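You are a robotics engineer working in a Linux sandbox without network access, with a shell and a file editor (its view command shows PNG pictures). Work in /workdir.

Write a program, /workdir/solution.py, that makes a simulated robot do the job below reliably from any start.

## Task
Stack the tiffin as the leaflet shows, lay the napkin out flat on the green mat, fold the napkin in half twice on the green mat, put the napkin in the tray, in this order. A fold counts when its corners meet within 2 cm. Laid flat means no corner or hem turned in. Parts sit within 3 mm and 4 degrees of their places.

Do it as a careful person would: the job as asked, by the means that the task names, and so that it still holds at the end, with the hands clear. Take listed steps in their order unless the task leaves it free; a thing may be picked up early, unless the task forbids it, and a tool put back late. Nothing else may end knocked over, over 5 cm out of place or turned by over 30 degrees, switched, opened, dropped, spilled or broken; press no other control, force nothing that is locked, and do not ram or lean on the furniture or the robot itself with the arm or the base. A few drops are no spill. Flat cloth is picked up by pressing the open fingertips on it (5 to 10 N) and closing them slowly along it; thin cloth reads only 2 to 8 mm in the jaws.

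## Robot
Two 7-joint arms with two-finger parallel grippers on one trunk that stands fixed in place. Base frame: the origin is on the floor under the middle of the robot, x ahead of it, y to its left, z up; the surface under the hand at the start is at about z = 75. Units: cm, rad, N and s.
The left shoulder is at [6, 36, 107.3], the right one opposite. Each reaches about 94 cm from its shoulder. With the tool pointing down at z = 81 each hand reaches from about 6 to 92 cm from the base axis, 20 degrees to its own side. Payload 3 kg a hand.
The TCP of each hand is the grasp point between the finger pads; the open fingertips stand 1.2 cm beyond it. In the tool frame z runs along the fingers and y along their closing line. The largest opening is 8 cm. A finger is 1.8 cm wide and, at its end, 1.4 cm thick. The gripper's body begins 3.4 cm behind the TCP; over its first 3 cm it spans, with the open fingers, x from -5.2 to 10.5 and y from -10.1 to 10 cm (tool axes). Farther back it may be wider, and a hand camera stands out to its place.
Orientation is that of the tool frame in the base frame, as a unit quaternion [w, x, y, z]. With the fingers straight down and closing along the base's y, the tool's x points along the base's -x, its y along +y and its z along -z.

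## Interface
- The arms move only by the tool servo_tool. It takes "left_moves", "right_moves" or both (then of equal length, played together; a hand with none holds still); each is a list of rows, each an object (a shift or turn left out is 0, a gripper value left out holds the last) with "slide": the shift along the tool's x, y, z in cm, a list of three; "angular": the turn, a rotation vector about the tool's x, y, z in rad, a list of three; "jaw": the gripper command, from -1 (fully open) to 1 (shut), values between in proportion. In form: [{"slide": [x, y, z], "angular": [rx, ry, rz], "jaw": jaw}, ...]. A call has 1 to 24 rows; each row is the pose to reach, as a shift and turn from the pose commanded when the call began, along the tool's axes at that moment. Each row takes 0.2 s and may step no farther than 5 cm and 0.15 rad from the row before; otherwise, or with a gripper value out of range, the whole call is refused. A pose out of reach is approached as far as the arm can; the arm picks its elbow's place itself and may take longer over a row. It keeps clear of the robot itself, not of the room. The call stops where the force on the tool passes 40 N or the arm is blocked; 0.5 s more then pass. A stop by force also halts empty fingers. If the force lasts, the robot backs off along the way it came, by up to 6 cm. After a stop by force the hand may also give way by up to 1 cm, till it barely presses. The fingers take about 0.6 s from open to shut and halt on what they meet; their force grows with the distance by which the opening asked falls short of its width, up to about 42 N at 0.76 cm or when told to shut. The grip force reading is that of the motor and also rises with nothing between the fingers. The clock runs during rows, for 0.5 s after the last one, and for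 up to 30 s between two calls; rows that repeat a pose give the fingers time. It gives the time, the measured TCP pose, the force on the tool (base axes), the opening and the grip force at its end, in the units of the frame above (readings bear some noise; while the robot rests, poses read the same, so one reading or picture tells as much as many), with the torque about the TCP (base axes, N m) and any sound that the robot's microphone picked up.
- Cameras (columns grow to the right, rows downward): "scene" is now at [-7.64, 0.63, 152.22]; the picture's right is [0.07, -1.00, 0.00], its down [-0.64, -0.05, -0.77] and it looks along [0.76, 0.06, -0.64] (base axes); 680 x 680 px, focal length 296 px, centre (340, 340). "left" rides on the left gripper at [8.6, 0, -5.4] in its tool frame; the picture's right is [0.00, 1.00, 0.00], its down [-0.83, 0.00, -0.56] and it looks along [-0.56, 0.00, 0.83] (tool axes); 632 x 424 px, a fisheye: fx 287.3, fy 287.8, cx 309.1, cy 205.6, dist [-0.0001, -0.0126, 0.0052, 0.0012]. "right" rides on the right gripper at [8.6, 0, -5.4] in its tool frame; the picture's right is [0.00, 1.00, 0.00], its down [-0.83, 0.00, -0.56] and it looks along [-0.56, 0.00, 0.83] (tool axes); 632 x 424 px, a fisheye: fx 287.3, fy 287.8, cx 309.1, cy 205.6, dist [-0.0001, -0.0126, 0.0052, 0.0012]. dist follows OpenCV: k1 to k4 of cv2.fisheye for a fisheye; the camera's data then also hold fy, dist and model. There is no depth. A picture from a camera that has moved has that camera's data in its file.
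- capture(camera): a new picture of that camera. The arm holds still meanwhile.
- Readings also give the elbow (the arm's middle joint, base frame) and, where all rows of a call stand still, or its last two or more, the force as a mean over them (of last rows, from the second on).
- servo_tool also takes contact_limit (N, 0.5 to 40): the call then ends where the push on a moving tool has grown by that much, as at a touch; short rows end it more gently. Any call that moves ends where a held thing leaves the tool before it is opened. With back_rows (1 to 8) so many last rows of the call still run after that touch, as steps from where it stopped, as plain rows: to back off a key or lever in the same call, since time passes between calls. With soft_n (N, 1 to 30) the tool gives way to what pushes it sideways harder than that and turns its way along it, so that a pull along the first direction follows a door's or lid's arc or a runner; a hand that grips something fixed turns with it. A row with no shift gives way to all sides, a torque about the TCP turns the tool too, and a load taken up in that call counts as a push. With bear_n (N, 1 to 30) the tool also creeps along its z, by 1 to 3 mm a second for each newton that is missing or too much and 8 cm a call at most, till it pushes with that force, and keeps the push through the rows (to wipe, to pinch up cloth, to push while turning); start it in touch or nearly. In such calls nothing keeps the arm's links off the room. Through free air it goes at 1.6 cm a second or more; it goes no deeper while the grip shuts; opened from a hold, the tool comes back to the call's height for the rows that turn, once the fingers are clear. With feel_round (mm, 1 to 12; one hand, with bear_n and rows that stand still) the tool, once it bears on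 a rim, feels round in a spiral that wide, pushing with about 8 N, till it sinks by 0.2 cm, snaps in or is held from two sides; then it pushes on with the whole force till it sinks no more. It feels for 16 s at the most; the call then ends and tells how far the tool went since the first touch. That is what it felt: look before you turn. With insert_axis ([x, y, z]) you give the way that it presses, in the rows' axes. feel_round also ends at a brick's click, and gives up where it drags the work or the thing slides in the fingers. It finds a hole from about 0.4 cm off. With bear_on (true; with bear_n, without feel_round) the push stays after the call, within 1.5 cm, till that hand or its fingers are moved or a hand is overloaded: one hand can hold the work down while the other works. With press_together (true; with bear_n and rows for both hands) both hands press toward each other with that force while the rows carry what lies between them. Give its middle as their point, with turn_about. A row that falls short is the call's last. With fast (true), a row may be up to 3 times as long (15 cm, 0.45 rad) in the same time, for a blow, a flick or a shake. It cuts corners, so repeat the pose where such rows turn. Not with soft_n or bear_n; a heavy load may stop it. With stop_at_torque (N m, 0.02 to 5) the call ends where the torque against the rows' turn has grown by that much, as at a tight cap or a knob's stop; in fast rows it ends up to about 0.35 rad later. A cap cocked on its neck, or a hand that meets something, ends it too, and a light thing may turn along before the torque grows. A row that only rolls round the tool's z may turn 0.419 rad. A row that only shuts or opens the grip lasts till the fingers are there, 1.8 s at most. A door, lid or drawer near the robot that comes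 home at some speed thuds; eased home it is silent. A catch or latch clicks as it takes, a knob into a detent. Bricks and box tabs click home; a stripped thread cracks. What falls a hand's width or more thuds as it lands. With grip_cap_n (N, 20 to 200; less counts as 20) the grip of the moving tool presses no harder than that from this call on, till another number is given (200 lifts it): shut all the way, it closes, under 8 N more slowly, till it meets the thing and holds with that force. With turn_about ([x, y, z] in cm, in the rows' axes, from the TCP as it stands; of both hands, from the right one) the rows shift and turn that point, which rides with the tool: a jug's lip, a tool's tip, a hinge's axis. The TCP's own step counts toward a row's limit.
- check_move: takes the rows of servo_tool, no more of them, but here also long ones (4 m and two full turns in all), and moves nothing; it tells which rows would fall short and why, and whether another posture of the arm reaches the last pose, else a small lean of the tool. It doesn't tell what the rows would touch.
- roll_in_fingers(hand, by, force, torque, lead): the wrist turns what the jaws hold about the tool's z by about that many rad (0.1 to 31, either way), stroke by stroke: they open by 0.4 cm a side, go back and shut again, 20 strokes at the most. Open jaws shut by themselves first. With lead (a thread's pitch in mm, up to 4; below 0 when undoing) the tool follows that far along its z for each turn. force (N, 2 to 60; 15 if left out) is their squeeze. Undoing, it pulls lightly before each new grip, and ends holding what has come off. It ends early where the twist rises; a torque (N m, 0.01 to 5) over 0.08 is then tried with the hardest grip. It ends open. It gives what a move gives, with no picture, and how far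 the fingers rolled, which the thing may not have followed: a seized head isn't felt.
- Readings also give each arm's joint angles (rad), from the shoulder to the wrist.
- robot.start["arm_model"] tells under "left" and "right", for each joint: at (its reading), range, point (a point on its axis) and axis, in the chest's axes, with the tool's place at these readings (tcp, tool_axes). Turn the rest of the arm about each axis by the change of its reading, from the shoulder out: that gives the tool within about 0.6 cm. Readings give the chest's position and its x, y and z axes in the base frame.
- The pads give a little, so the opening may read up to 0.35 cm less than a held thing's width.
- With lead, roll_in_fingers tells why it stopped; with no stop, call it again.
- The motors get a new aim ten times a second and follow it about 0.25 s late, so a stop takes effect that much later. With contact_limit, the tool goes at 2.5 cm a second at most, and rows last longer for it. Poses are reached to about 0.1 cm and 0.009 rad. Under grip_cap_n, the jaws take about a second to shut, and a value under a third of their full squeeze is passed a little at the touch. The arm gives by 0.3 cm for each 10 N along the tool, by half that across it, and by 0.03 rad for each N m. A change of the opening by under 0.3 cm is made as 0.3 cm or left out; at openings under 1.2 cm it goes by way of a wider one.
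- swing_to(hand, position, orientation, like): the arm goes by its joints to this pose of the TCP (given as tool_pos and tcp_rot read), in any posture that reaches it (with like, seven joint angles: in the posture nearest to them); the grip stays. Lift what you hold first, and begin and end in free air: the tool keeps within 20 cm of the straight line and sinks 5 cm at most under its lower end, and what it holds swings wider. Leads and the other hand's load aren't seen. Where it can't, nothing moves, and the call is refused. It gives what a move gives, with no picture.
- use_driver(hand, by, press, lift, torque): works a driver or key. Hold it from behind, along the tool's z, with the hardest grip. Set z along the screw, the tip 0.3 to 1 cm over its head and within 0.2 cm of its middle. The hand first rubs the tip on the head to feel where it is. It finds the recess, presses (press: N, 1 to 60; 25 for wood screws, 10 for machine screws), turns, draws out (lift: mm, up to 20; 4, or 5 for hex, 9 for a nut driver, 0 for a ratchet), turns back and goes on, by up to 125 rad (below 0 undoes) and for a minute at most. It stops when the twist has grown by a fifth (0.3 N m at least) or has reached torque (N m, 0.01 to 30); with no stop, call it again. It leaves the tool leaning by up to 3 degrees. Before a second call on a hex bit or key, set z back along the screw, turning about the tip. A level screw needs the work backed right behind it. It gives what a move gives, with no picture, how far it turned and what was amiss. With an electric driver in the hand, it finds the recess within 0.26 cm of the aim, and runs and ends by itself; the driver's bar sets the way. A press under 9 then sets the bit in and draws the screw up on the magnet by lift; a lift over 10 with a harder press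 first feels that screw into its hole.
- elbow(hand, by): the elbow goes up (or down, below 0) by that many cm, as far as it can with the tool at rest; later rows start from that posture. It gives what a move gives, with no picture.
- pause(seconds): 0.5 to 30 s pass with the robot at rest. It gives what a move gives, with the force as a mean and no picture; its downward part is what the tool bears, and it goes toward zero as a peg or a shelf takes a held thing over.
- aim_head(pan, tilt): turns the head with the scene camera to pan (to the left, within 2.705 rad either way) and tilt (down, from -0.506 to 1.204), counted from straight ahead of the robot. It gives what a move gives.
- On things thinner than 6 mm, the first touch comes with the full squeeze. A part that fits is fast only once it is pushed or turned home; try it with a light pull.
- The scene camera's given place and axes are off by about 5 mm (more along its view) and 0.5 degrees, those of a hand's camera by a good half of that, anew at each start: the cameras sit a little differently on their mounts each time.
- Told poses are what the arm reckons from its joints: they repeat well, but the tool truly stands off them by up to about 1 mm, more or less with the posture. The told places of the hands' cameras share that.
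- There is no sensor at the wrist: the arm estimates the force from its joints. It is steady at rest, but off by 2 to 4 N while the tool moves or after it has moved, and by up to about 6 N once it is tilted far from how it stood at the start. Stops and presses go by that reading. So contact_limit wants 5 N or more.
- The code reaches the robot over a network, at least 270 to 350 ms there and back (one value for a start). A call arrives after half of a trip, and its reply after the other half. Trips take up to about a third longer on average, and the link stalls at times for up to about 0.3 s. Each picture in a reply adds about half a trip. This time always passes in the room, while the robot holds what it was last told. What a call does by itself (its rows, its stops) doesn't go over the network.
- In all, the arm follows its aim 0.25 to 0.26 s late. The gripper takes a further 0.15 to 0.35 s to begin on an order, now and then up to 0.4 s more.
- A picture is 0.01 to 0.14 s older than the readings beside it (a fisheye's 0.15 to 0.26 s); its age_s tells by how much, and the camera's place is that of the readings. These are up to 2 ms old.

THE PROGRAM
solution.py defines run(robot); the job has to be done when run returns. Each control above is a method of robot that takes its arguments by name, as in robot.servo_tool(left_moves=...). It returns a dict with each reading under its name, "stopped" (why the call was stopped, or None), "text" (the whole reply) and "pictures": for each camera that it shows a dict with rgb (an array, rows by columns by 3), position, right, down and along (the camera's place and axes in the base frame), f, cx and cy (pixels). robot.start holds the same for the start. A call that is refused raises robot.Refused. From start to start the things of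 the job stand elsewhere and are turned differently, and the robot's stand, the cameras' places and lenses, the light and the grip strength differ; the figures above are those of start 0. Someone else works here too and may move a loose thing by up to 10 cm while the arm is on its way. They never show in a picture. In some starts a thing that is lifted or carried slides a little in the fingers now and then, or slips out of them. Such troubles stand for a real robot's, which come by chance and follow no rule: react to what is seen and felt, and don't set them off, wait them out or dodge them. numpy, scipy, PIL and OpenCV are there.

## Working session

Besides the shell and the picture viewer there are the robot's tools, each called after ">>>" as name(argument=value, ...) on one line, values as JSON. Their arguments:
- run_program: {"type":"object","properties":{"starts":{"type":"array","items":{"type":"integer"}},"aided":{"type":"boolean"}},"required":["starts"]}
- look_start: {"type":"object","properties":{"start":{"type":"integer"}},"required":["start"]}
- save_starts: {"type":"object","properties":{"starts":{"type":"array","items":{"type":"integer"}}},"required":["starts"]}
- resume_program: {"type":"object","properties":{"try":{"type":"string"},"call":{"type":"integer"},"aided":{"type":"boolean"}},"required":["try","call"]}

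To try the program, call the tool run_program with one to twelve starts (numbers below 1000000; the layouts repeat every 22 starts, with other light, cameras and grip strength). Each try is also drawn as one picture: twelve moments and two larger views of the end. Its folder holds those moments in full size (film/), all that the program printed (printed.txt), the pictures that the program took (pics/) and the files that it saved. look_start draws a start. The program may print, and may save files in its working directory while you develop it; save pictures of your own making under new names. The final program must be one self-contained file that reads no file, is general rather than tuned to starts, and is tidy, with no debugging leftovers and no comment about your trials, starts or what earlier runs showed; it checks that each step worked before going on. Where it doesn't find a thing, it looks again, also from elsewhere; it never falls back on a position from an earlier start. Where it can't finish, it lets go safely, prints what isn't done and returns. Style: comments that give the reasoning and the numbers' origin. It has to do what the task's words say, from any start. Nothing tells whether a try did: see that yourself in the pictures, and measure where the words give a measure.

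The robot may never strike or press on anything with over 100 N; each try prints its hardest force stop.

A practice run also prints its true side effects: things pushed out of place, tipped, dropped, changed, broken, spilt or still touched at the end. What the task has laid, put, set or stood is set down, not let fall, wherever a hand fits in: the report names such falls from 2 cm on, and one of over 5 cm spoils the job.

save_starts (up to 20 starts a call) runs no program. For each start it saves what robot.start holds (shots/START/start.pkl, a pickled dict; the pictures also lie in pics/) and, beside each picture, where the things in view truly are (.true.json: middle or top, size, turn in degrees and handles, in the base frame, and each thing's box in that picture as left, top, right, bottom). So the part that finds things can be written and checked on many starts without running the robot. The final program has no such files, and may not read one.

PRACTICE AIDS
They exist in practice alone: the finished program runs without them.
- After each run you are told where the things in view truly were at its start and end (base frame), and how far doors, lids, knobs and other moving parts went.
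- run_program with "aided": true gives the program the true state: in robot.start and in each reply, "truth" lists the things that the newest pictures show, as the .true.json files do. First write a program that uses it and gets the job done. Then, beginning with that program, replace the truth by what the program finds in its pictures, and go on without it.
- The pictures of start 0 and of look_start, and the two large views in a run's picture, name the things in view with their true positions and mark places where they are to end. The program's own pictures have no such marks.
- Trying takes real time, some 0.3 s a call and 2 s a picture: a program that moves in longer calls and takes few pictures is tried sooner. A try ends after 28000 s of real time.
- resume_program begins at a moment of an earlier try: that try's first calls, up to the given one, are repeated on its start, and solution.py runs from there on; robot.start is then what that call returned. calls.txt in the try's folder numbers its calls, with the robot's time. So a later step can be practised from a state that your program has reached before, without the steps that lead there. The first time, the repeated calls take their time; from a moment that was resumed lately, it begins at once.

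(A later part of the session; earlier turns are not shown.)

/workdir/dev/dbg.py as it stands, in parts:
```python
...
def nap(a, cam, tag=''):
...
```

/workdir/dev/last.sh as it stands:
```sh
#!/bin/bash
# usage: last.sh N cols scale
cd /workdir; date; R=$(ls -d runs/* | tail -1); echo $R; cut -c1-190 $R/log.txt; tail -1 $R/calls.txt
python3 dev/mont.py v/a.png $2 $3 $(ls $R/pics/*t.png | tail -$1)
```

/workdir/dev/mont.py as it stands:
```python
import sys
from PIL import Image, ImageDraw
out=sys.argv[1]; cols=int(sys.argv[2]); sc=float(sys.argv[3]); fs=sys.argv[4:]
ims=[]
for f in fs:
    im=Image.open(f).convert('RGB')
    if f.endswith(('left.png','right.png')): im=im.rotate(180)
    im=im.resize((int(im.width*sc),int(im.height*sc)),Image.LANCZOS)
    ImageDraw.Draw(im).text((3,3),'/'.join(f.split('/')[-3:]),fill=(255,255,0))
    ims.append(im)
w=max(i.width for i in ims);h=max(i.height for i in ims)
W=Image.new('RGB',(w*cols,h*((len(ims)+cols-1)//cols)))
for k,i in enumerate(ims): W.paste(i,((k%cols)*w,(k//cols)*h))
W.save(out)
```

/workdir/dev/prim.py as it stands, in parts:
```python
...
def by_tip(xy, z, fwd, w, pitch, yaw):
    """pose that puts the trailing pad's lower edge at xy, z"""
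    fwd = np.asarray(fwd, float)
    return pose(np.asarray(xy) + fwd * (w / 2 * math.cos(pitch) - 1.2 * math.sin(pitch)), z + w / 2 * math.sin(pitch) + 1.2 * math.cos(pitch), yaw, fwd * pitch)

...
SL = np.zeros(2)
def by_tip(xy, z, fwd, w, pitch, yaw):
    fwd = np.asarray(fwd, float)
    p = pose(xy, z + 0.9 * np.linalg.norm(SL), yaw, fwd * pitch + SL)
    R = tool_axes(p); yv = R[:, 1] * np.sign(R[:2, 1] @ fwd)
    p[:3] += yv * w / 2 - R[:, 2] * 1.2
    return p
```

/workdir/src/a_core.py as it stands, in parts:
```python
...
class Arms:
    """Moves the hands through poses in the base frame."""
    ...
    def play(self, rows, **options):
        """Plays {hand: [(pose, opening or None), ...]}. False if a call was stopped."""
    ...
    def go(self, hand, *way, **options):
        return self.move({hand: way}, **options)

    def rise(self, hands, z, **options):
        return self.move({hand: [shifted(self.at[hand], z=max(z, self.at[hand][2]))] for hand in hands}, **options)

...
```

>>> resume_program(try="032_start2", call=113, aided=true)

```text
start 2: the program ran to its end; ended at 290 s after 18 calls; force stops 0; side effects: none; picture: runs/033_start2/film.png
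truly, at the start (base frame, cm): rice tin middle [56.4, 43.0, 77.3], turned -68.0 degrees; dal tin middle [72.5, 27.0, 77.3], turned -90.0 degrees; stew tin middle [70.7, 41.3, 77.3], turned -95.0 degrees; tiffin lid middle [84.5, 35.0, 76.7], turned -77.0 degrees; napkin middle [84.3, -33.9, 76.7], its own corners [[83.0, -24.0, 75.3], [88.5, -30.8, 75.1], [91.6, -40.3, 75.1], [76.8, -33.1, 75.1]], 26% lying open; green mat top [66.5, 2.5, 75.2], turned 90.0 degrees; tray top [59.4, -30.8, 75.5], turned -108.0 degrees; tray middle [59.4, -30.8, 76.4], turned -108.0 degrees; tiffin carrier middle [58.7, 27.0, 82.0], turned -90.0 degrees
truly, at the end (base frame, cm): rice tin middle [56.4, 43.0, 77.3], turned -68.0 degrees; dal tin middle [72.5, 27.0, 77.3], turned -90.0 degrees; stew tin middle [70.7, 41.3, 77.3], turned -95.0 degrees; tiffin lid middle [84.5, 35.0, 76.7], turned -77.0 degrees; napkin middle [74.8, 6.9, 75.8], its own corners [[80.5, 13.5, 76.2], [81.2, 12.8, 77.4], [80.3, 9.5, 78.3], [79.3, 5.7, 77.3]], 25% lying open; green mat top [66.5, 2.5, 75.2], turned 90.0 degrees; tray top [59.4, -30.8, 75.5], turned -108.0 degrees; tiffin leaflet middle [93.7, 4.5, 88.3], turned -90.0 degrees; tiffin carrier middle [58.7, 27.0, 82.0], turned -90.0 degrees; spice scoop middle [59.0, 58.0, 75.5], turned -20.0 degrees; salt cup middle [58.0, 66.5, 77.0], turned -90.0 degrees; tray middle [59.4, -30.8, 76.4], turned -108.0 degrees; turmeric cup middle [58.0, 75.5, 77.0], turned -90.0 degrees
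```

```bash
cd /workdir; dev/last.sh 6 3 0.85; tail -4 $(ls -d runs/* | tail -1)/calls.txt | tr '\n' ';'
```

```text
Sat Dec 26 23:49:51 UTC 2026
runs/033_start2
scoop right t 269.0 [75.14 -6.95 76.57 -0.   -0.   -0.01] F [-1.2, -4.9, 10.1] w 0.43 q7 0.38 
   NAP scooped [[80.5, 13.5, 76.2], [81.3, 12.9, 77.3], [78.2, -10.7, 75.3], [79.5, -10.1, 75.7]] open 0.41 top 78.0 sides [ 1.5 23.9  1.5 23.6]
   NAP turned [[80.4, 13.5, 76.2], [81.2, 12.9, 77.4], [78.4, 3.1, 76.5], [78.3, 3.0, 76.0]] open 0.26 top 79.7 sides [ 1.6 10.2  0.5 10.7]
   NAP opened [[80.4, 13.5, 76.2], [81.2, 12.8, 77.4], [78.8, 3.3, 76.4], [78.3, 3.1, 76.0]] open 0.25 top 79.1 sides [ 1.6  9.8  0.7 10.6]
   NAP swept [[80.4, 13.5, 76.2], [81.2, 12.8, 77.4], [80.3, 9.8, 78.5], [78.9, 5.0, 76.6]] open 0.25 top 79.7 sides [1.6 3.3 5.3 8.6]
   NAP patted [[80.5, 13.5, 76.2], [81.2, 12.8, 77.4], [80.3, 9.5, 78.3], [79.3, 5.7, 77.3]] open 0.25 top 79.7 sides [1.6 3.5 4.1 8. ]
   NAP quarter [[80.5, 13.5, 76.2], [81.2, 12.8, 77.4], [80.3, 9.5, 78.3], [79.3, 5.7, 77.3]] open 0.25 top 79.7 sides [1.6 3.5 4.1 8. ]
131 289.5 s capture
128 285.3 s capture;129 286.9 s servo_tool;130 289.2 s servo_tool;131 289.5 s capture;
```

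View /workdir/v/a.png

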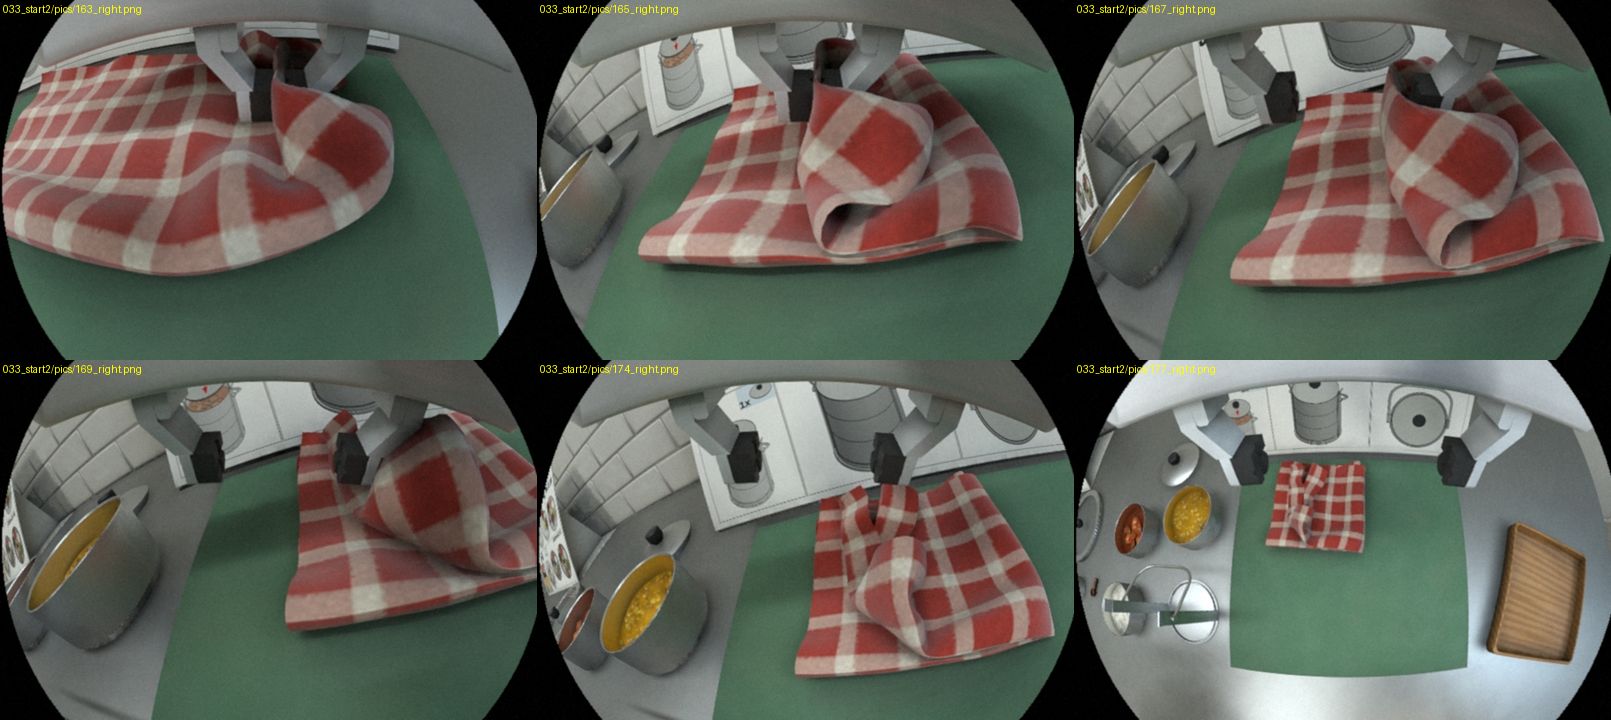

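```bash
cd /workdir; sed -n '114,124p' runs/033_start2/calls.txt | tr '\n' ';'
cat > dev/x1.py <<'EOF'

def run(robot):
    a = Arms(robot)
    h = 'right'
    fwd = np.array([0, 1.0]); SL[:] = 0.2, 0
    xy = np.array([75.0, 6.5]); w = 7.5; P = 0.35
    a.play({h: [(by_tip(xy - fwd * 0.05 * k, 77.3, fwd, v, P, 0), v) for k, v in enumerate((1.5, 3, 4.5, 6, w, w, w))]})
    a.go(h, by_tip(xy + fwd * 1.5, 78.3, fwd, w, P, 0), step=0.8)
    nap(a, h, 'a')
    a.go(h, by_tip(xy + fwd * 3.5, 78.6, fwd, w, P, 0), step=0.8)
    nap(a, h, 'b')
    a.go(h, by_tip(xy + fwd * 5.5, 77.8, fwd, w, 0.2, 0), step=0.8)
    nap(a, h, 'c')
    a.go(h, by_tip(xy + fwd * 7.5, 77.3, fwd, 3, 0.2, 0), step=0.8, opening=3)
    nap(a, h, 'd')
    a.rise([h], 86)
    nap(a, h, 'up')
EOF
cat src/a_core.py dev/dbg.py dev/prim.py dev/x1.py > solution.py
```

```text
114 260.2 s servo_tool;115 262.3 s servo_tool;116 263.8 s servo_tool;117 269.0 s servo_tool;118 269.3 s capture;119 273.5 s servo_tool;120 273.9 s capture;121 276.0 s servo_tool;122 276.4 s capture;123 278.7 s servo_tool;124 279.1 s capture;
```

>>> resume_program(try="033_start2", call=119, aided=true)

```text
start 2: the program ran to its end; ended at 286 s after 11 calls; force stops 0; side effects: none; picture: runs/034_start2/film.png
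truly, at the start (base frame, cm): rice tin middle [56.4, 43.0, 77.3], turned -68.0 degrees; dal tin middle [72.5, 27.0, 77.3], turned -90.0 degrees; stew tin middle [70.7, 41.3, 77.3], turned -95.0 degrees; tiffin lid middle [84.5, 35.0, 76.7], turned -77.0 degrees; napkin middle [84.3, -33.9, 76.7], its own corners [[83.0, -24.0, 75.3], [88.5, -30.8, 75.1], [91.6, -40.3, 75.1], [76.8, -33.1, 75.1]], 26% lying open; green mat top [66.5, 2.5, 75.2], turned 90.0 degrees; tray top [59.4, -30.8, 75.5], turned -108.0 degrees; tray middle [59.4, -30.8, 76.4], turned -108.0 degrees; tiffin carrier middle [58.7, 27.0, 82.0], turned -90.0 degrees
truly, at the end (base frame, cm): rice tin middle [56.4, 43.0, 77.3], turned -68.0 degrees; dal tin middle [72.5, 27.0, 77.3], turned -90.0 degrees; stew tin middle [70.7, 41.3, 77.3], turned -95.0 degrees; tiffin lid middle [84.5, 35.0, 76.7], turned -77.0 degrees; napkin middle [74.8, 6.4, 75.9], its own corners [[80.4, 13.5, 76.2], [81.3, 12.8, 77.4], [79.7, 5.6, 77.5], [79.7, 5.0, 75.8]], 25% lying open; green mat top [66.5, 2.5, 75.2], turned 90.0 degrees; tiffin leaflet middle [93.7, 4.5, 88.3], turned -90.0 degrees; tiffin carrier middle [58.7, 27.0, 82.0], turned -90.0 degrees; spice scoop middle [59.0, 58.0, 75.5], turned -20.0 degrees; salt cup middle [58.0, 66.5, 77.0], turned -90.0 degrees; turmeric cup middle [58.0, 75.5, 77.0], turned -90.0 degrees
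```

```bash
cd /workdir; dev/last.sh 5 3 0.85
```

```text
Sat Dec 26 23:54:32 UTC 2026
runs/034_start2
   NAP a [[80.4, 13.5, 76.2], [81.2, 12.8, 77.4], [78.0, 4.1, 76.6], [78.4, 3.9, 75.9]] open 0.26 top 78.7 sides [1.6 9.3 0.8 9.8]
   NAP b [[80.4, 13.5, 76.2], [81.2, 12.8, 77.4], [79.0, 5.1, 77.1], [79.3, 4.7, 75.8]] open 0.25 top 78.3 sides [1.6 8.  1.4 8.9]
   NAP c [[80.4, 13.5, 76.2], [81.3, 12.8, 77.4], [79.7, 5.6, 77.5], [79.7, 5.0, 75.8]] open 0.25 top 78.2 sides [1.7 7.4 1.8 8.5]
   !! 283.5 ['right hand out of reach, approached as far as the arm can: row 2 (row 2: the arm is stretched; short by 0.7 cm and 0.0 rad)']
   NAP d [[80.4, 13.5, 76.2], [81.3, 12.8, 77.4], [79.7, 5.6, 77.5], [79.7, 5.0, 75.8]] open 0.25 top 78.2 sides [1.7 7.4 1.8 8.5]
   NAP up [[80.4, 13.5, 76.2], [81.3, 12.8, 77.4], [79.7, 5.6, 77.5], [79.7, 5.0, 75.8]] open 0.25 top 78.2 sides [1.7 7.4 1.8 8.5]
130 285.9 s capture
```

View /workdir/v/a.png

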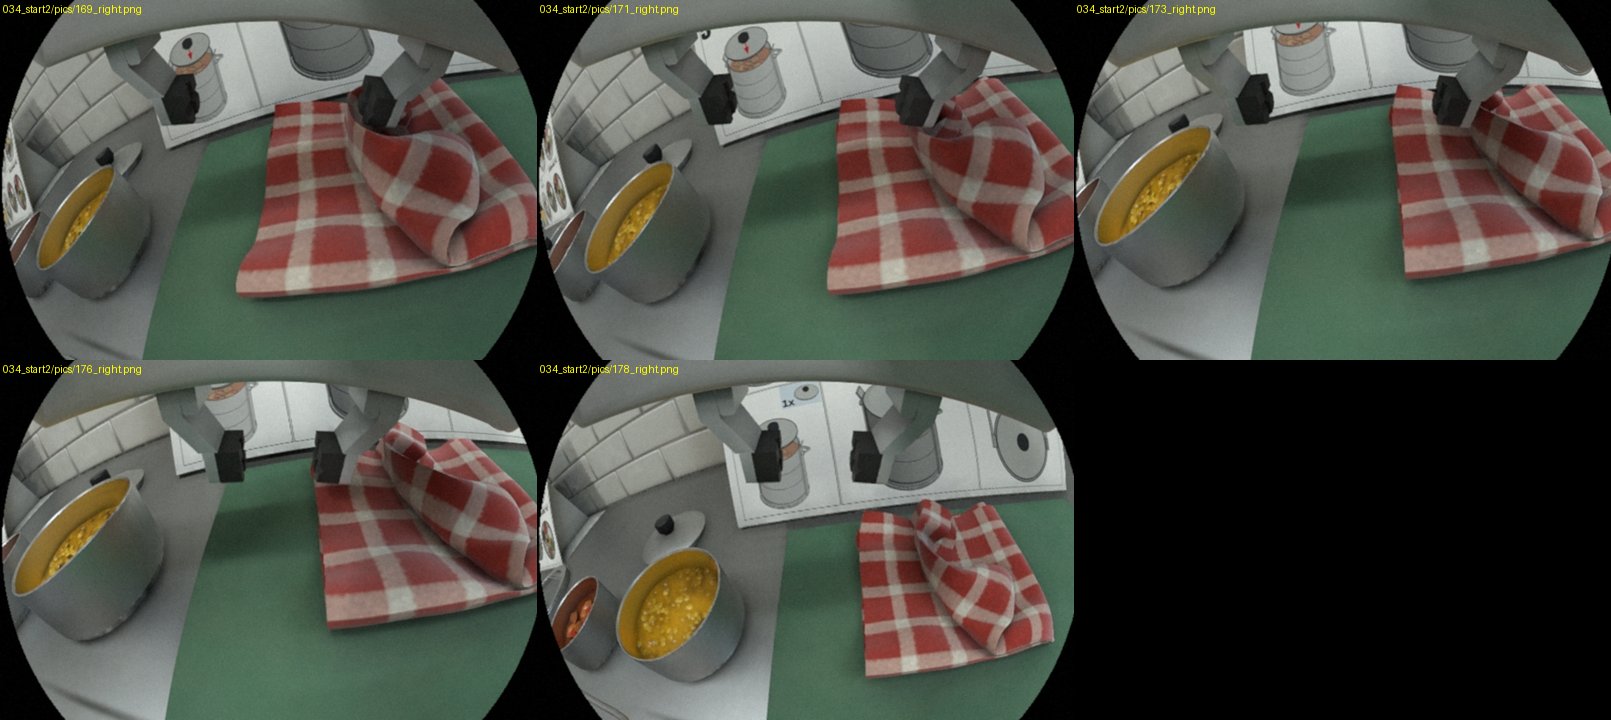

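```bash
cd /workdir && ls && ls dev src runs && cat src/a_core.py
```

```text
dev
pics
runs
shots
solution.py
src
start0
v
dev:
aid.py
base.py
cam.py
crop.py
dbg.py
e1.py
e2.py
e3.py
e4.py
e5.py
e6.py
e7.py
e8.py
e9.py
ids.py
last.sh
mont.py
ov.py
prim.py
x1.py

runs:
003_start0
004_start0
005_start0
006_start0
006_start2
006_start3
007_start0
007_start10
007_start2
007_start4
007_start7
007_start8
008_start0
008_start10
008_start2
008_start7
009_start2
010_start2
011_start2
012_start2
013_start2
014_start2
015_start2
016_start2
017_start2
018_start2
019_start2
020_start2
021_start2
022_start2
023_start2
024_start2
025_start2
026_start2
027_start2
028_start2
029_start2
030_start2
031_start2
032_start2
033_start2
034_start2

src:
a_core.py
"""Stack the tiffin, lay the napkin flat on the mat, fold it twice and put it in the tray.

Units are cm, rad and N, in the base frame. A hand's pose is [x, y, z, yaw, tx, ty]: the TCP, the turn
about the vertical (0: closing along y, camera towards the robot) and the lean of the fingers towards
(tx, ty). Yaw is not wrapped, so that a turn always goes the way that the wrist can follow.
"""
import itertools
import math

import cv2
import numpy as np
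from scipy import ndimage, optimize
from scipy.spatial.transform import Rotation

PI = math.pi
HANDS = ('left', 'right')
OTHER = {'left': 'right', 'right': 'left'}
SIDE = {'left': 1.0, 'right': -1.0}
SHOULDER = {'left': np.array([6.0, 36.0, 107.3]), 'right': np.array([6.0, -36.0, 107.3])}
TABLE = 75.0    # given with the task
MAT = 75.2      # the mat is 2 mm thick
TIP = 1.35      # the TCP stands this high over a surface when the fingertips touch it


class GiveUp(Exception):
    """A step cannot be finished."""


# ---------------------------------------------------------------- geometry

def unit(v):
    v = np.asarray(v, float)
    return v / (np.linalg.norm(v) + 1e-12)


def heading(angle):
    return np.array([math.cos(angle), math.sin(angle)])


def bearing(v):
    return math.atan2(v[1], v[0])


def across(v):
    """v turned a quarter to the left."""
    return np.array([-v[1], v[0]])


def dist(a, b):
    return float(np.linalg.norm(np.asarray(a, float) - b))


def nearest_turn(angle, to, period=2 * PI):
    return to + (angle - to + period / 2) % period - period / 2


def pose(xy, z, yaw=0.0, lean=(0.0, 0.0)):
    return np.array([xy[0], xy[1], z, yaw, lean[0], lean[1]], float)


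def shifted(p, xy=(0.0, 0.0), z=None):
    """The pose moved sideways by xy and, if given, to the height z."""
    return pose(p[:2] + xy, p[2] if z is None else z, p[3], p[4:])


def tool_axes(p):
    turn = Rotation.from_rotvec([p[5], -p[4], 0.0]) * Rotation.from_rotvec([0.0, 0.0, p[3]])
    return turn.as_matrix() * [-1.0, 1.0, -1.0]


def pose_from(position, quaternion, yaw_near):
    axes = Rotation.from_quat([*quaternion[1:], quaternion[0]]).as_matrix()
    lean = unit(axes[:2, 2]) * math.acos(np.clip(-axes[2, 2], -1, 1))
    upright = Rotation.from_rotvec([-lean[1], lean[0], 0.0]).as_matrix() @ axes
    return pose(position, position[2], nearest_turn(bearing(-upright[:2, 0]), yaw_near), lean)


# ---------------------------------------------------------------- motion

class Arms:
    """Moves the hands through poses in the base frame."""

    def __init__(self, robot):
        self.robot = robot
        self.at = {hand: np.zeros(6) for hand in HANDS}
        self.note(robot.start)

    def note(self, reply):
        self.reply = reply
        for hand in HANDS:
            self.at[hand] = pose_from(reply[hand + '_tool_pos'], reply[hand + '_tcp_rot'], self.at[hand][3])
        return reply

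    def width(self, hand):
        return self.reply[hand + '_gripper_width']

    def holds(self, hand):
        """Shut on nothing the jaws read 0; cloth or a tin's wall keeps them 1.5 mm or more apart."""
        return self.width(hand) > 0.05

    def play(self, rows, **options):
        """Plays {hand: [(pose, opening or None), ...]}. False if a call was stopped."""
        base = dict(self.at)
        for first in range(0, len(next(iter(rows.values()))), 24):
            moves = {}
            for hand, path in rows.items():
                axes = tool_axes(base[hand])
                moves[hand + '_moves'] = part = []
                for p, opening in path[first:first + 24]:
                    part.append({'slide': (axes.T @ (p[:3] - base[hand][:3])).tolist(),
                                 'angular': Rotation.from_matrix(axes.T @ tool_axes(p)).as_rotvec().tolist()})
                    if opening is not None:
                        part[-1]['jaw'] = float(np.clip(1 - opening / 4, -1, 1))
                base[hand] = self.at[hand] = p
            if self.note(self.robot.servo_tool(**moves, **options))['stopped']:
                return False
        return True

    def move(self, ways, step=4.5, opening=None, **options):
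        """Takes the hands through {hand: [pose, ...]}, in rows of up to `step` cm.

        The hands pass their n-th poses together. The last row is drawn out, so that the arm has
        settled when the call ends and its reading can stand for the commanded pose.
        """
        hands = list(ways)
        legs = max(len(way) for way in ways.values())
        points = [np.array([self.at[hand] for hand in hands])]
        for leg in range(legs):
            start, end = points[-1], np.array([ways[hand][min(leg, len(ways[hand]) - 1)] for hand in hands])
            shift = np.linalg.norm((end - start)[:, :3], axis=1).max()
            turn = (np.abs(end - start)[:, 3] + np.linalg.norm((end - start)[:, 4:], axis=1)).max()
            count = max(1, math.ceil(shift / step - 1e-6), math.ceil(turn / 0.14))
            points += [start + (end - start) * k / count for k in range(1, count + 1)]
        last = points[-1] - points[-2]
        if np.abs(last[:, :3]).max() > 1.0 or np.abs(last[:, 3:]).max() > 0.04:
            points[-1:] = [points[-1] - last * rest for rest in (0.4, 0.1, 0.0)]
        return self.play({hand: [(p[i], opening) for p in points[1:]] for i, hand in enumerate(hands)}, **options)

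    def go(self, hand, *way, **options):
        return self.move({hand: way}, **options)

    def rise(self, hands, z, **options):
        return self.move({hand: [shifted(self.at[hand], z=max(z, self.at[hand][2]))] for hand in hands}, **options)

    def touch(self, hands, z):
        """Lowers the hands to z at most, 1.5 cm a second, till they meet something. True if they did."""
        return not self.move({hand: [shifted(self.at[hand], z=z)] for hand in hands}, step=0.3, contact_limit=5)

    def jaws(self, hands, *openings, **options):
        return self.play({hand: [(self.at[hand], opening) for opening in openings] for hand in hands}, **options)
```

```bash
cd /workdir && cat dev/dbg.py dev/prim.py dev/x1.py dev/cam.py dev/ov.py dev/mont.py dev/last.sh
```

```text
# ======== dev only
np.set_printoptions(suppress=True, linewidth=200)
def log(*a):
    with open('log.txt', 'a') as f:
        print(*[np.round(x, 2) if isinstance(x, (np.ndarray, float)) else x for x in a], file=f)

_note = Arms.note
def note(self, r):
    extra = [l for l in r['text'].split('\n') if not l.startswith(('left_', 'right_', 'time_s', 'chest', 'head', 'taken', 'left joints', 'right joints', 'truth', 'stops so far'))]
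    if extra and r.get('stopped') is not None and 'changed by as much' not in r['stopped'] or (extra and not r.get('stopped') and hasattr(self, 'reply')):
        log('   !!', r.get('time_s'), str(extra)[:300])
    return _note(self, r)
Arms.note = note

def truth(r, name, key='centre'):
    for t in r.get('truth', []):
        if t['name'] == name and key in t:
            return t

def nap(a, cam, tag=''):
    r = a.robot.capture(camera=cam)
    t = truth(r, 'napkin')
    if t:
        c = np.array(t['own_corners'])
        log('   NAP', tag, t['own_corners'], 'open', t['lies_open'], 'top', t['top_z'], 'sides', np.round(np.linalg.norm(c - np.roll(c, -1, 0), axis=1), 1))
        return c
    log('   NAP', tag, 'not seen')

def say(a, tag, hands=HANDS):
    r = a.reply
    for h in hands:
        log(tag, h, 't', r['time_s'], a.at[h], 'F', r[h + '_wrist_force'], 'w', r[h + '_gripper_width'], 'q7', r[h + '_joint angles'][6], (r['stopped'] or '')[:20])


def held_at(anchor, out, opening, z, yaw):
    return pose(np.asarray(anchor) + np.asarray(out) * opening / 2, z, yaw)

def gather(a, spots, span=6.0, f=8, hover=86, rate=0.35):
    """spots {hand: (anchor, out, yaw)}"""
    hands = list(spots)
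    a.move({h: [held_at(an, o, span, max(hover, a.at[h][2] - 6), y), held_at(an, o, span, MAT + TIP + 1.0, y)] for h, (an, o, y) in spots.items()}, opening=span)
    a.touch(hands, MAT + TIP - 0.6)
    a.jaws(hands, span, span, span, bear_n=f)
    for _ in range(4):
        ws = list(np.arange(max(a.width(h) for h in hands) - rate, 1.3, -rate))[:20] + [0] * 3
        ok = a.play({h: [(held_at(an, o, w, a.at[h][2], y), w) for w in ws] for h, (an, o, y) in spots.items()}, bear_n=f)
        say(a, 'gather', hands)
        if ok:
            break

def spread(a, outs, span=6.0, f=5, rate=0.5, z=MAT, back=0.0):
    hands = list(outs)
    a.touch(hands, z + TIP - 0.6)
    a.jaws(hands, None, None, bear_n=f)
    ws = list(np.arange(1.5, span + 0.01, rate))
    a.play({h: [(shifted(a.at[h], np.asarray(o) * (w / 2 - back * w / span)), w) for w in ws] for h, o in outs.items()}, bear_n=f)
    say(a, 'spread', hands)
    a.move({h: [shifted(a.at[h], z=a.at[h][2] + 2.5)] for h in hands}, step=1.0)

def taut(a, most=30):
    u = unit((a.at['left'] - a.at['right'])[:2]); more = (most - dist(a.at['left'][:3], a.at['right'][:3])) / 2
    a.move({h: [shifted(a.at[h], u * more * SIDE[h])] for h in HANDS}, step=0.5, contact_limit=6)
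    s = dist(a.at['left'][:3], a.at['right'][:3]); log('taut', s)
    return s

def both(a, pts, y, span, **kw):
    return a.move({h: [pose((p[0], y + SIDE[h] * span / 2), p[1], a.at[h][3], (p[2] if len(p) > 2 else 0, 0)) for p in pts] for h in HANDS}, **kw)

def overhead(a, tag, y=2.5):
    a.rise(HANDS, 88)
    a.move({'left': [pose((48, 42), 104, 0.6)], 'right': [pose((67, y), 100, 0, (-0.37, 0))]}, opening=8)
    return nap(a, 'right', tag)

def pull_back(a, outs, more, span=8.0, f=5, z=MAT):
    hands = list(outs)
    a.touch(hands, z + TIP - 0.6)
    a.jaws(hands, None, None, *np.arange(1.5, span + 0.01, 0.65), span, bear_n=f)
    say(a, 'opened', hands)
    if more:
        a.move({h: [shifted(a.at[h], -np.asarray(o) * more)] for h, o in outs.items()}, step=0.7, bear_n=f)
        say(a, 'pulled', hands)
    a.move({h: [shifted(a.at[h], z=a.at[h][2] + 2.5)] for h in hands}, step=1.0)

def drag(a, h, xy, by, yaw, f=5, z=MAT, hover=84):
    a.go(h, pose(xy, max(hover, a.at[h][2] - 8), yaw), pose(xy, z + TIP + 1.2, yaw), opening=0)
    a.touch([h], z + TIP - 0.6)
    a.go(h, a.at[h], shifted(a.at[h], np.asarray(by, float)), step=1.0, bear_n=f); say(a, 'dragged', [h])
    a.go(h, shifted(a.at[h], z=a.at[h][2] + 3), step=1.5)

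def scoop(a, spots, span=5.0, gap=0.9, f=7, hover=86, rate=0.45):
    """spots {hand: (edge point, out, yaw)}"""
    hands = list(spots); w = span + gap
    P = {h: pose(np.asarray(e) + np.asarray(o) * (gap - w / 2), MAT + TIP + 0.9, y) for h, (e, o, y) in spots.items()}
    a.move({h: [shifted(p, z=max(hover, a.at[h][2] - 6)), p] for h, p in P.items()}, opening=w)
    a.touch(hands, MAT + TIP - 0.6)
    for k in range(4):
        ws = [w] * (2 if k == 0 else 0) + list(np.arange(max(a.width(h) for h in hands) - rate, 1.3, -rate)) + [0] * 3
        ok = a.jaws(hands, *ws, bear_n=f)
        say(a, 'scoop', hands)
        if ok:
            break

def pull_back(a, outs, total, span=8.0, f=5, z=MAT, rate=0.65):
    """the inner pad ends `total` behind the TCP's place"""
    hands = list(outs)
    a.touch(hands, z + TIP - 0.6)
    ws = np.r_[np.arange(1.5, span, rate), span, span, span]
    k = np.linspace(0, 1, len(ws) + 1)[1:]
    a.play({h: [(a.at[h], None)] * 2 + [(shifted(a.at[h], -np.asarray(o) * (total - span / 2) * t), w) for t, w in zip(k, ws)] for h, o in outs.items()}, bear_n=f)
    say(a, 'pulled', hands)
    a.move({h: [shifted(a.at[h], z=a.at[h][2] + 2.5)] for h in hands}, step=1.0)

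def scoop(a, spots, span=5.0, gap=0.9, f=7, hover=86, rate=0.3, z=MAT):
    """spots {hand: (edge point, out, yaw)}; the inner pad stays"""
    hands = list(spots); w = span + gap
    at = lambda h, w, z: pose(np.asarray(spots[h][0]) + np.asarray(spots[h][1]) * (w / 2 - span), z, spots[h][2])
    a.move({h: [at(h, w, max(hover, a.at[h][2] - 6)), at(h, w, z + TIP + 1.2)] for h in hands}, opening=w)
    a.touch(hands, z + TIP - 0.6)
    for k in range(4):
        ws = [w] * (2 if k == 0 else 0) + list(np.arange(max(a.width(h) for h in hands) - rate, 1.3, -rate)) + [0] * 3
        ok = a.play({h: [(at(h, v, a.at[h][2]), v) for v in ws] for h in hands}, bear_n=f)
        say(a, 'scoop', hands)
        if ok:
            break

def by_tip(xy, z, fwd, w, pitch, yaw):
    """pose that puts the trailing pad's lower edge at xy, z"""
    fwd = np.asarray(fwd, float)
    return pose(np.asarray(xy) + fwd * (w / 2 * math.cos(pitch) - 1.2 * math.sin(pitch)), z + w / 2 * math.sin(pitch) + 1.2 * math.cos(pitch), yaw, fwd * pitch)

def sweep(a, ends, fwd, z, run, pitch=0.3, w=6.0):
    """ends {hand: xy of the trailing pad now}"""
    fwd = np.asarray(fwd, float)
    a.play({h: [(by_tip(xy, z, fwd, v, pitch, a.at[h][3]), v) for v in (1.5, 3, 4.5, w, w, w)] for h, xy in ends.items()})
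    nap(a, list(ends)[-1], 'opened')
    a.move({h: [by_tip(xy + fwd * run, z, fwd, w, pitch, a.at[h][3]), by_tip(xy + fwd * (run + 0.5), z + 3, fwd, w, pitch, a.at[h][3])] for h, xy in ends.items()}, step=1.0)
    nap(a, list(ends)[-1], 'swept')

def turn(a, ends, fwd, z, top, pitch=0.3):
    fwd = np.asarray(fwd, float)
    ways = {}
    for h, xy in ends.items():
        p0 = a.at[h]; Y = p0[3]
        ways[h] = [by_tip(p0[:2] + (xy - p0[:2]) * t, zz, fwd, 0, pitch * k, Y) for t, zz, k in ((0.03, MAT + 2, 0), (0.25, MAT + top, 0.2), (0.65, MAT + top, 0.8), (0.92, z + 1.5, 1), (1, z, 1))]
    a.move(ways, step=1.5)

def sweep(a, ends, fwd, z, run, pitch=0.35, w=4.5):
    """z: the top of the cloth"""
    fwd = np.asarray(fwd, float); hands = list(ends)
    a.play({h: [(by_tip(xy, z + 1.2 - 0.05 * k, fwd, v, pitch, a.at[h][3]), v) for k, v in enumerate((1.5, 2.5, 3.5, w, w, w))] for h, xy in ends.items()})
    nap(a, hands[-1], 'opened')
    a.move({h: [by_tip(xy + fwd * run, z + 0.9, fwd, w, pitch, a.at[h][3])] for h, xy in ends.items()}, step=0.8)
    nap(a, hands[-1], 'swept')
    a.touch(hands, a.at[hands[0]][2] - 1.3)
    a.jaws(hands, None, None, None, bear_n=6)
    a.move({h: [shifted(a.at[h], -fwd * 0.3, a.at[h][2] + 2), shifted(a.at[h], -fwd * 3, a.at[h][2] + 6)] for h in hands}, step=2)
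    nap(a, hands[-1], 'patted')

def scoop(a, spots, span=6.2, gap=0.9, f=8, hover=86, rate=0.3, z=MAT):
    """spots {hand: (edge point, out, yaw)}; the inner pad stays"""
    hands = list(spots); w = span + gap
    at = lambda h, w, z: pose(np.asarray(spots[h][0]) + np.asarray(spots[h][1]) * (w / 2 - span), z, spots[h][2])
    a.move({h: [at(h, w, max(hover, a.at[h][2] - 6)), at(h, w, z + TIP + 1.2)] for h in hands}, opening=w)
    a.touch(hands, z + TIP - 0.6)
    a.jaws(hands, None, None, None, bear_n=f)
    for k in range(4):
        ws = list(np.arange(max(a.width(h) for h in hands) - rate, 1.3, -rate))[:21] + [0] * 3
        ok = a.play({h: [(at(h, v, a.at[h][2]), v) for v in ws] for h in hands}, bear_n=f)
        say(a, 'scoop', hands)
        if ok:
            break

SL = np.zeros(2)
def by_tip(xy, z, fwd, w, pitch, yaw):
    fwd = np.asarray(fwd, float)
    p = pose(xy, z + 0.9 * np.linalg.norm(SL), yaw, fwd * pitch + SL)
    R = tool_axes(p); yv = R[:, 1] * np.sign(R[:2, 1] @ fwd)
    p[:3] += yv * w / 2 - R[:, 2] * 1.2
    return p

def run(robot):
    a = Arms(robot)
    h = 'right'
    fwd = np.array([0, 1.0]); SL[:] = 0.2, 0
    xy = np.array([75.0, 6.5]); w = 7.5; P = 0.35
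    a.play({h: [(by_tip(xy - fwd * 0.05 * k, 77.3, fwd, v, P, 0), v) for k, v in enumerate((1.5, 3, 4.5, 6, w, w, w))]})
    a.go(h, by_tip(xy + fwd * 1.5, 78.3, fwd, w, P, 0), step=0.8)
    nap(a, h, 'a')
    a.go(h, by_tip(xy + fwd * 3.5, 78.6, fwd, w, P, 0), step=0.8)
    nap(a, h, 'b')
    a.go(h, by_tip(xy + fwd * 5.5, 77.8, fwd, w, 0.2, 0), step=0.8)
    nap(a, h, 'c')
    a.go(h, by_tip(xy + fwd * 7.5, 77.3, fwd, 3, 0.2, 0), step=0.8, opening=3)
    nap(a, h, 'd')
    a.rise([h], 86)
    nap(a, h, 'up')
import numpy as np, json, cv2
def load(path):
    path=path.replace('.png','')
    d=json.load(open(path+'.json'))
    for k in ('position','right','down','along'): d[k]=np.array(d[k],float)
    d['rgb']=cv2.imread(path+'.png')[:,:,::-1].copy()
    return d
def project(pic,P):
    P=np.asarray(P,float)
    d=P-pic['position']
    x,y,z=d@pic['right'],d@pic['down'],d@pic['along']
    if pic.get('model')=='fisheye':
        r=np.hypot(x,y)+1e-9; t=np.arctan2(r,z); k=pic['dist']; t2=t*t
        s=t*(1+t2*(k[0]+t2*(k[1]+t2*(k[2]+t2*k[3]))))/r
        return np.stack([pic['cx']+pic['f']*x*s,pic['cy']+pic['fy']*y*s],-1)
    return np.stack([pic['cx']+pic['f']*x/z,pic['cy']+pic['f']*y/z],-1)
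def rays(pic,uv):
    uv=np.asarray(uv,float)
    x=(uv[...,0]-pic['cx'])/pic['f']; y=(uv[...,1]-pic['cy'])/pic.get('fy',pic['f'])
    if pic.get('model')=='fisheye':
        rd=np.hypot(x,y)+1e-9; t=rd.copy(); k=pic['dist']
        for _ in range(6):
            t2=t*t; t=rd/(1+t2*(k[0]+t2*(k[1]+t2*(k[2]+t2*k[3]))))
        x,y,z=x*np.sin(t)/rd,y*np.sin(t)/rd,np.cos(t)
    else: z=np.ones_like(x)
    d=x[...,None]*pic['right']+y[...,None]*pic['down']+z[...,None]*pic['along']
    return d/np.linalg.norm(d,axis=-1,keepdims=True)
def on_plane(pic,uv,z):
    d=rays(pic,uv); return pic['position']+d*((z-pic['position'][2])/d[...,2])[...,None]
def tri(obs):
    A=np.zeros((3,3));b=np.zeros(3)
    for pic,uv in obs:
        d=rays(pic,np.array([uv],float))[0]; M=np.eye(3)-np.outer(d,d); A+=M; b+=M@pic['position']
    return np.linalg.solve(A,b)

def ortho(pic,x0,x1,y0,y1,z=75.2,s=10):
    """top view: up = +x, left = +y"""
    X,Y=np.meshgrid(np.arange(x1,x0,-1/s),np.arange(y1,y0,-1/s),indexing='ij')
    uv=project(pic,np.stack([X,Y,np.full_like(X,z)],-1)).astype(np.float32)
    return cv2.remap(pic['rgb'],uv[...,0],uv[...,1],cv2.INTER_CUBIC)
import sys; sys.path.insert(0,'/workdir/dev')
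from cam import *
out=sys.argv[1]; cols=int(sys.argv[2]); s=float(sys.argv[3]); box=eval(sys.argv[4]); ims=[]
for f in sys.argv[5:]:
    p=load(f); im=np.ascontiguousarray(ortho(p,*box,s=s)[:,:,::-1])
    q=f.split('/'); cv2.putText(im,q[-3]+' '+q[-1][:-4],(3,12),0,0.4,(0,255,255),1)
    ims.append(im)
while len(ims)%cols: ims.append(ims[0]*0)
cv2.imwrite(out,np.vstack([np.hstack(ims[i:i+cols]) for i in range(0,len(ims),cols)]))
import sys
from PIL import Image, ImageDraw
out=sys.argv[1]; cols=int(sys.argv[2]); sc=float(sys.argv[3]); fs=sys.argv[4:]
ims=[]
for f in fs:
    im=Image.open(f).convert('RGB')
    if f.endswith(('left.png','right.png')): im=im.rotate(180)
    im=im.resize((int(im.width*sc),int(im.height*sc)),Image.LANCZOS)
    ImageDraw.Draw(im).text((3,3),'/'.join(f.split('/')[-3:]),fill=(255,255,0))
    ims.append(im)
w=max(i.width for i in ims);h=max(i.height for i in ims)
W=Image.new('RGB',(w*cols,h*((len(ims)+cols-1)//cols)))
for k,i in enumerate(ims): W.paste(i,((k%cols)*w,(k//cols)*h))
W.save(out)
#!/bin/bash
# usage: last.sh N cols scale
cd /workdir; date; R=$(ls -d runs/* | tail -1); echo $R; cut -c1-190 $R/log.txt; tail -1 $R/calls.txt
python3 dev/mont.py v/a.png $2 $3 $(ls $R/pics/*t.png | tail -$1)
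```

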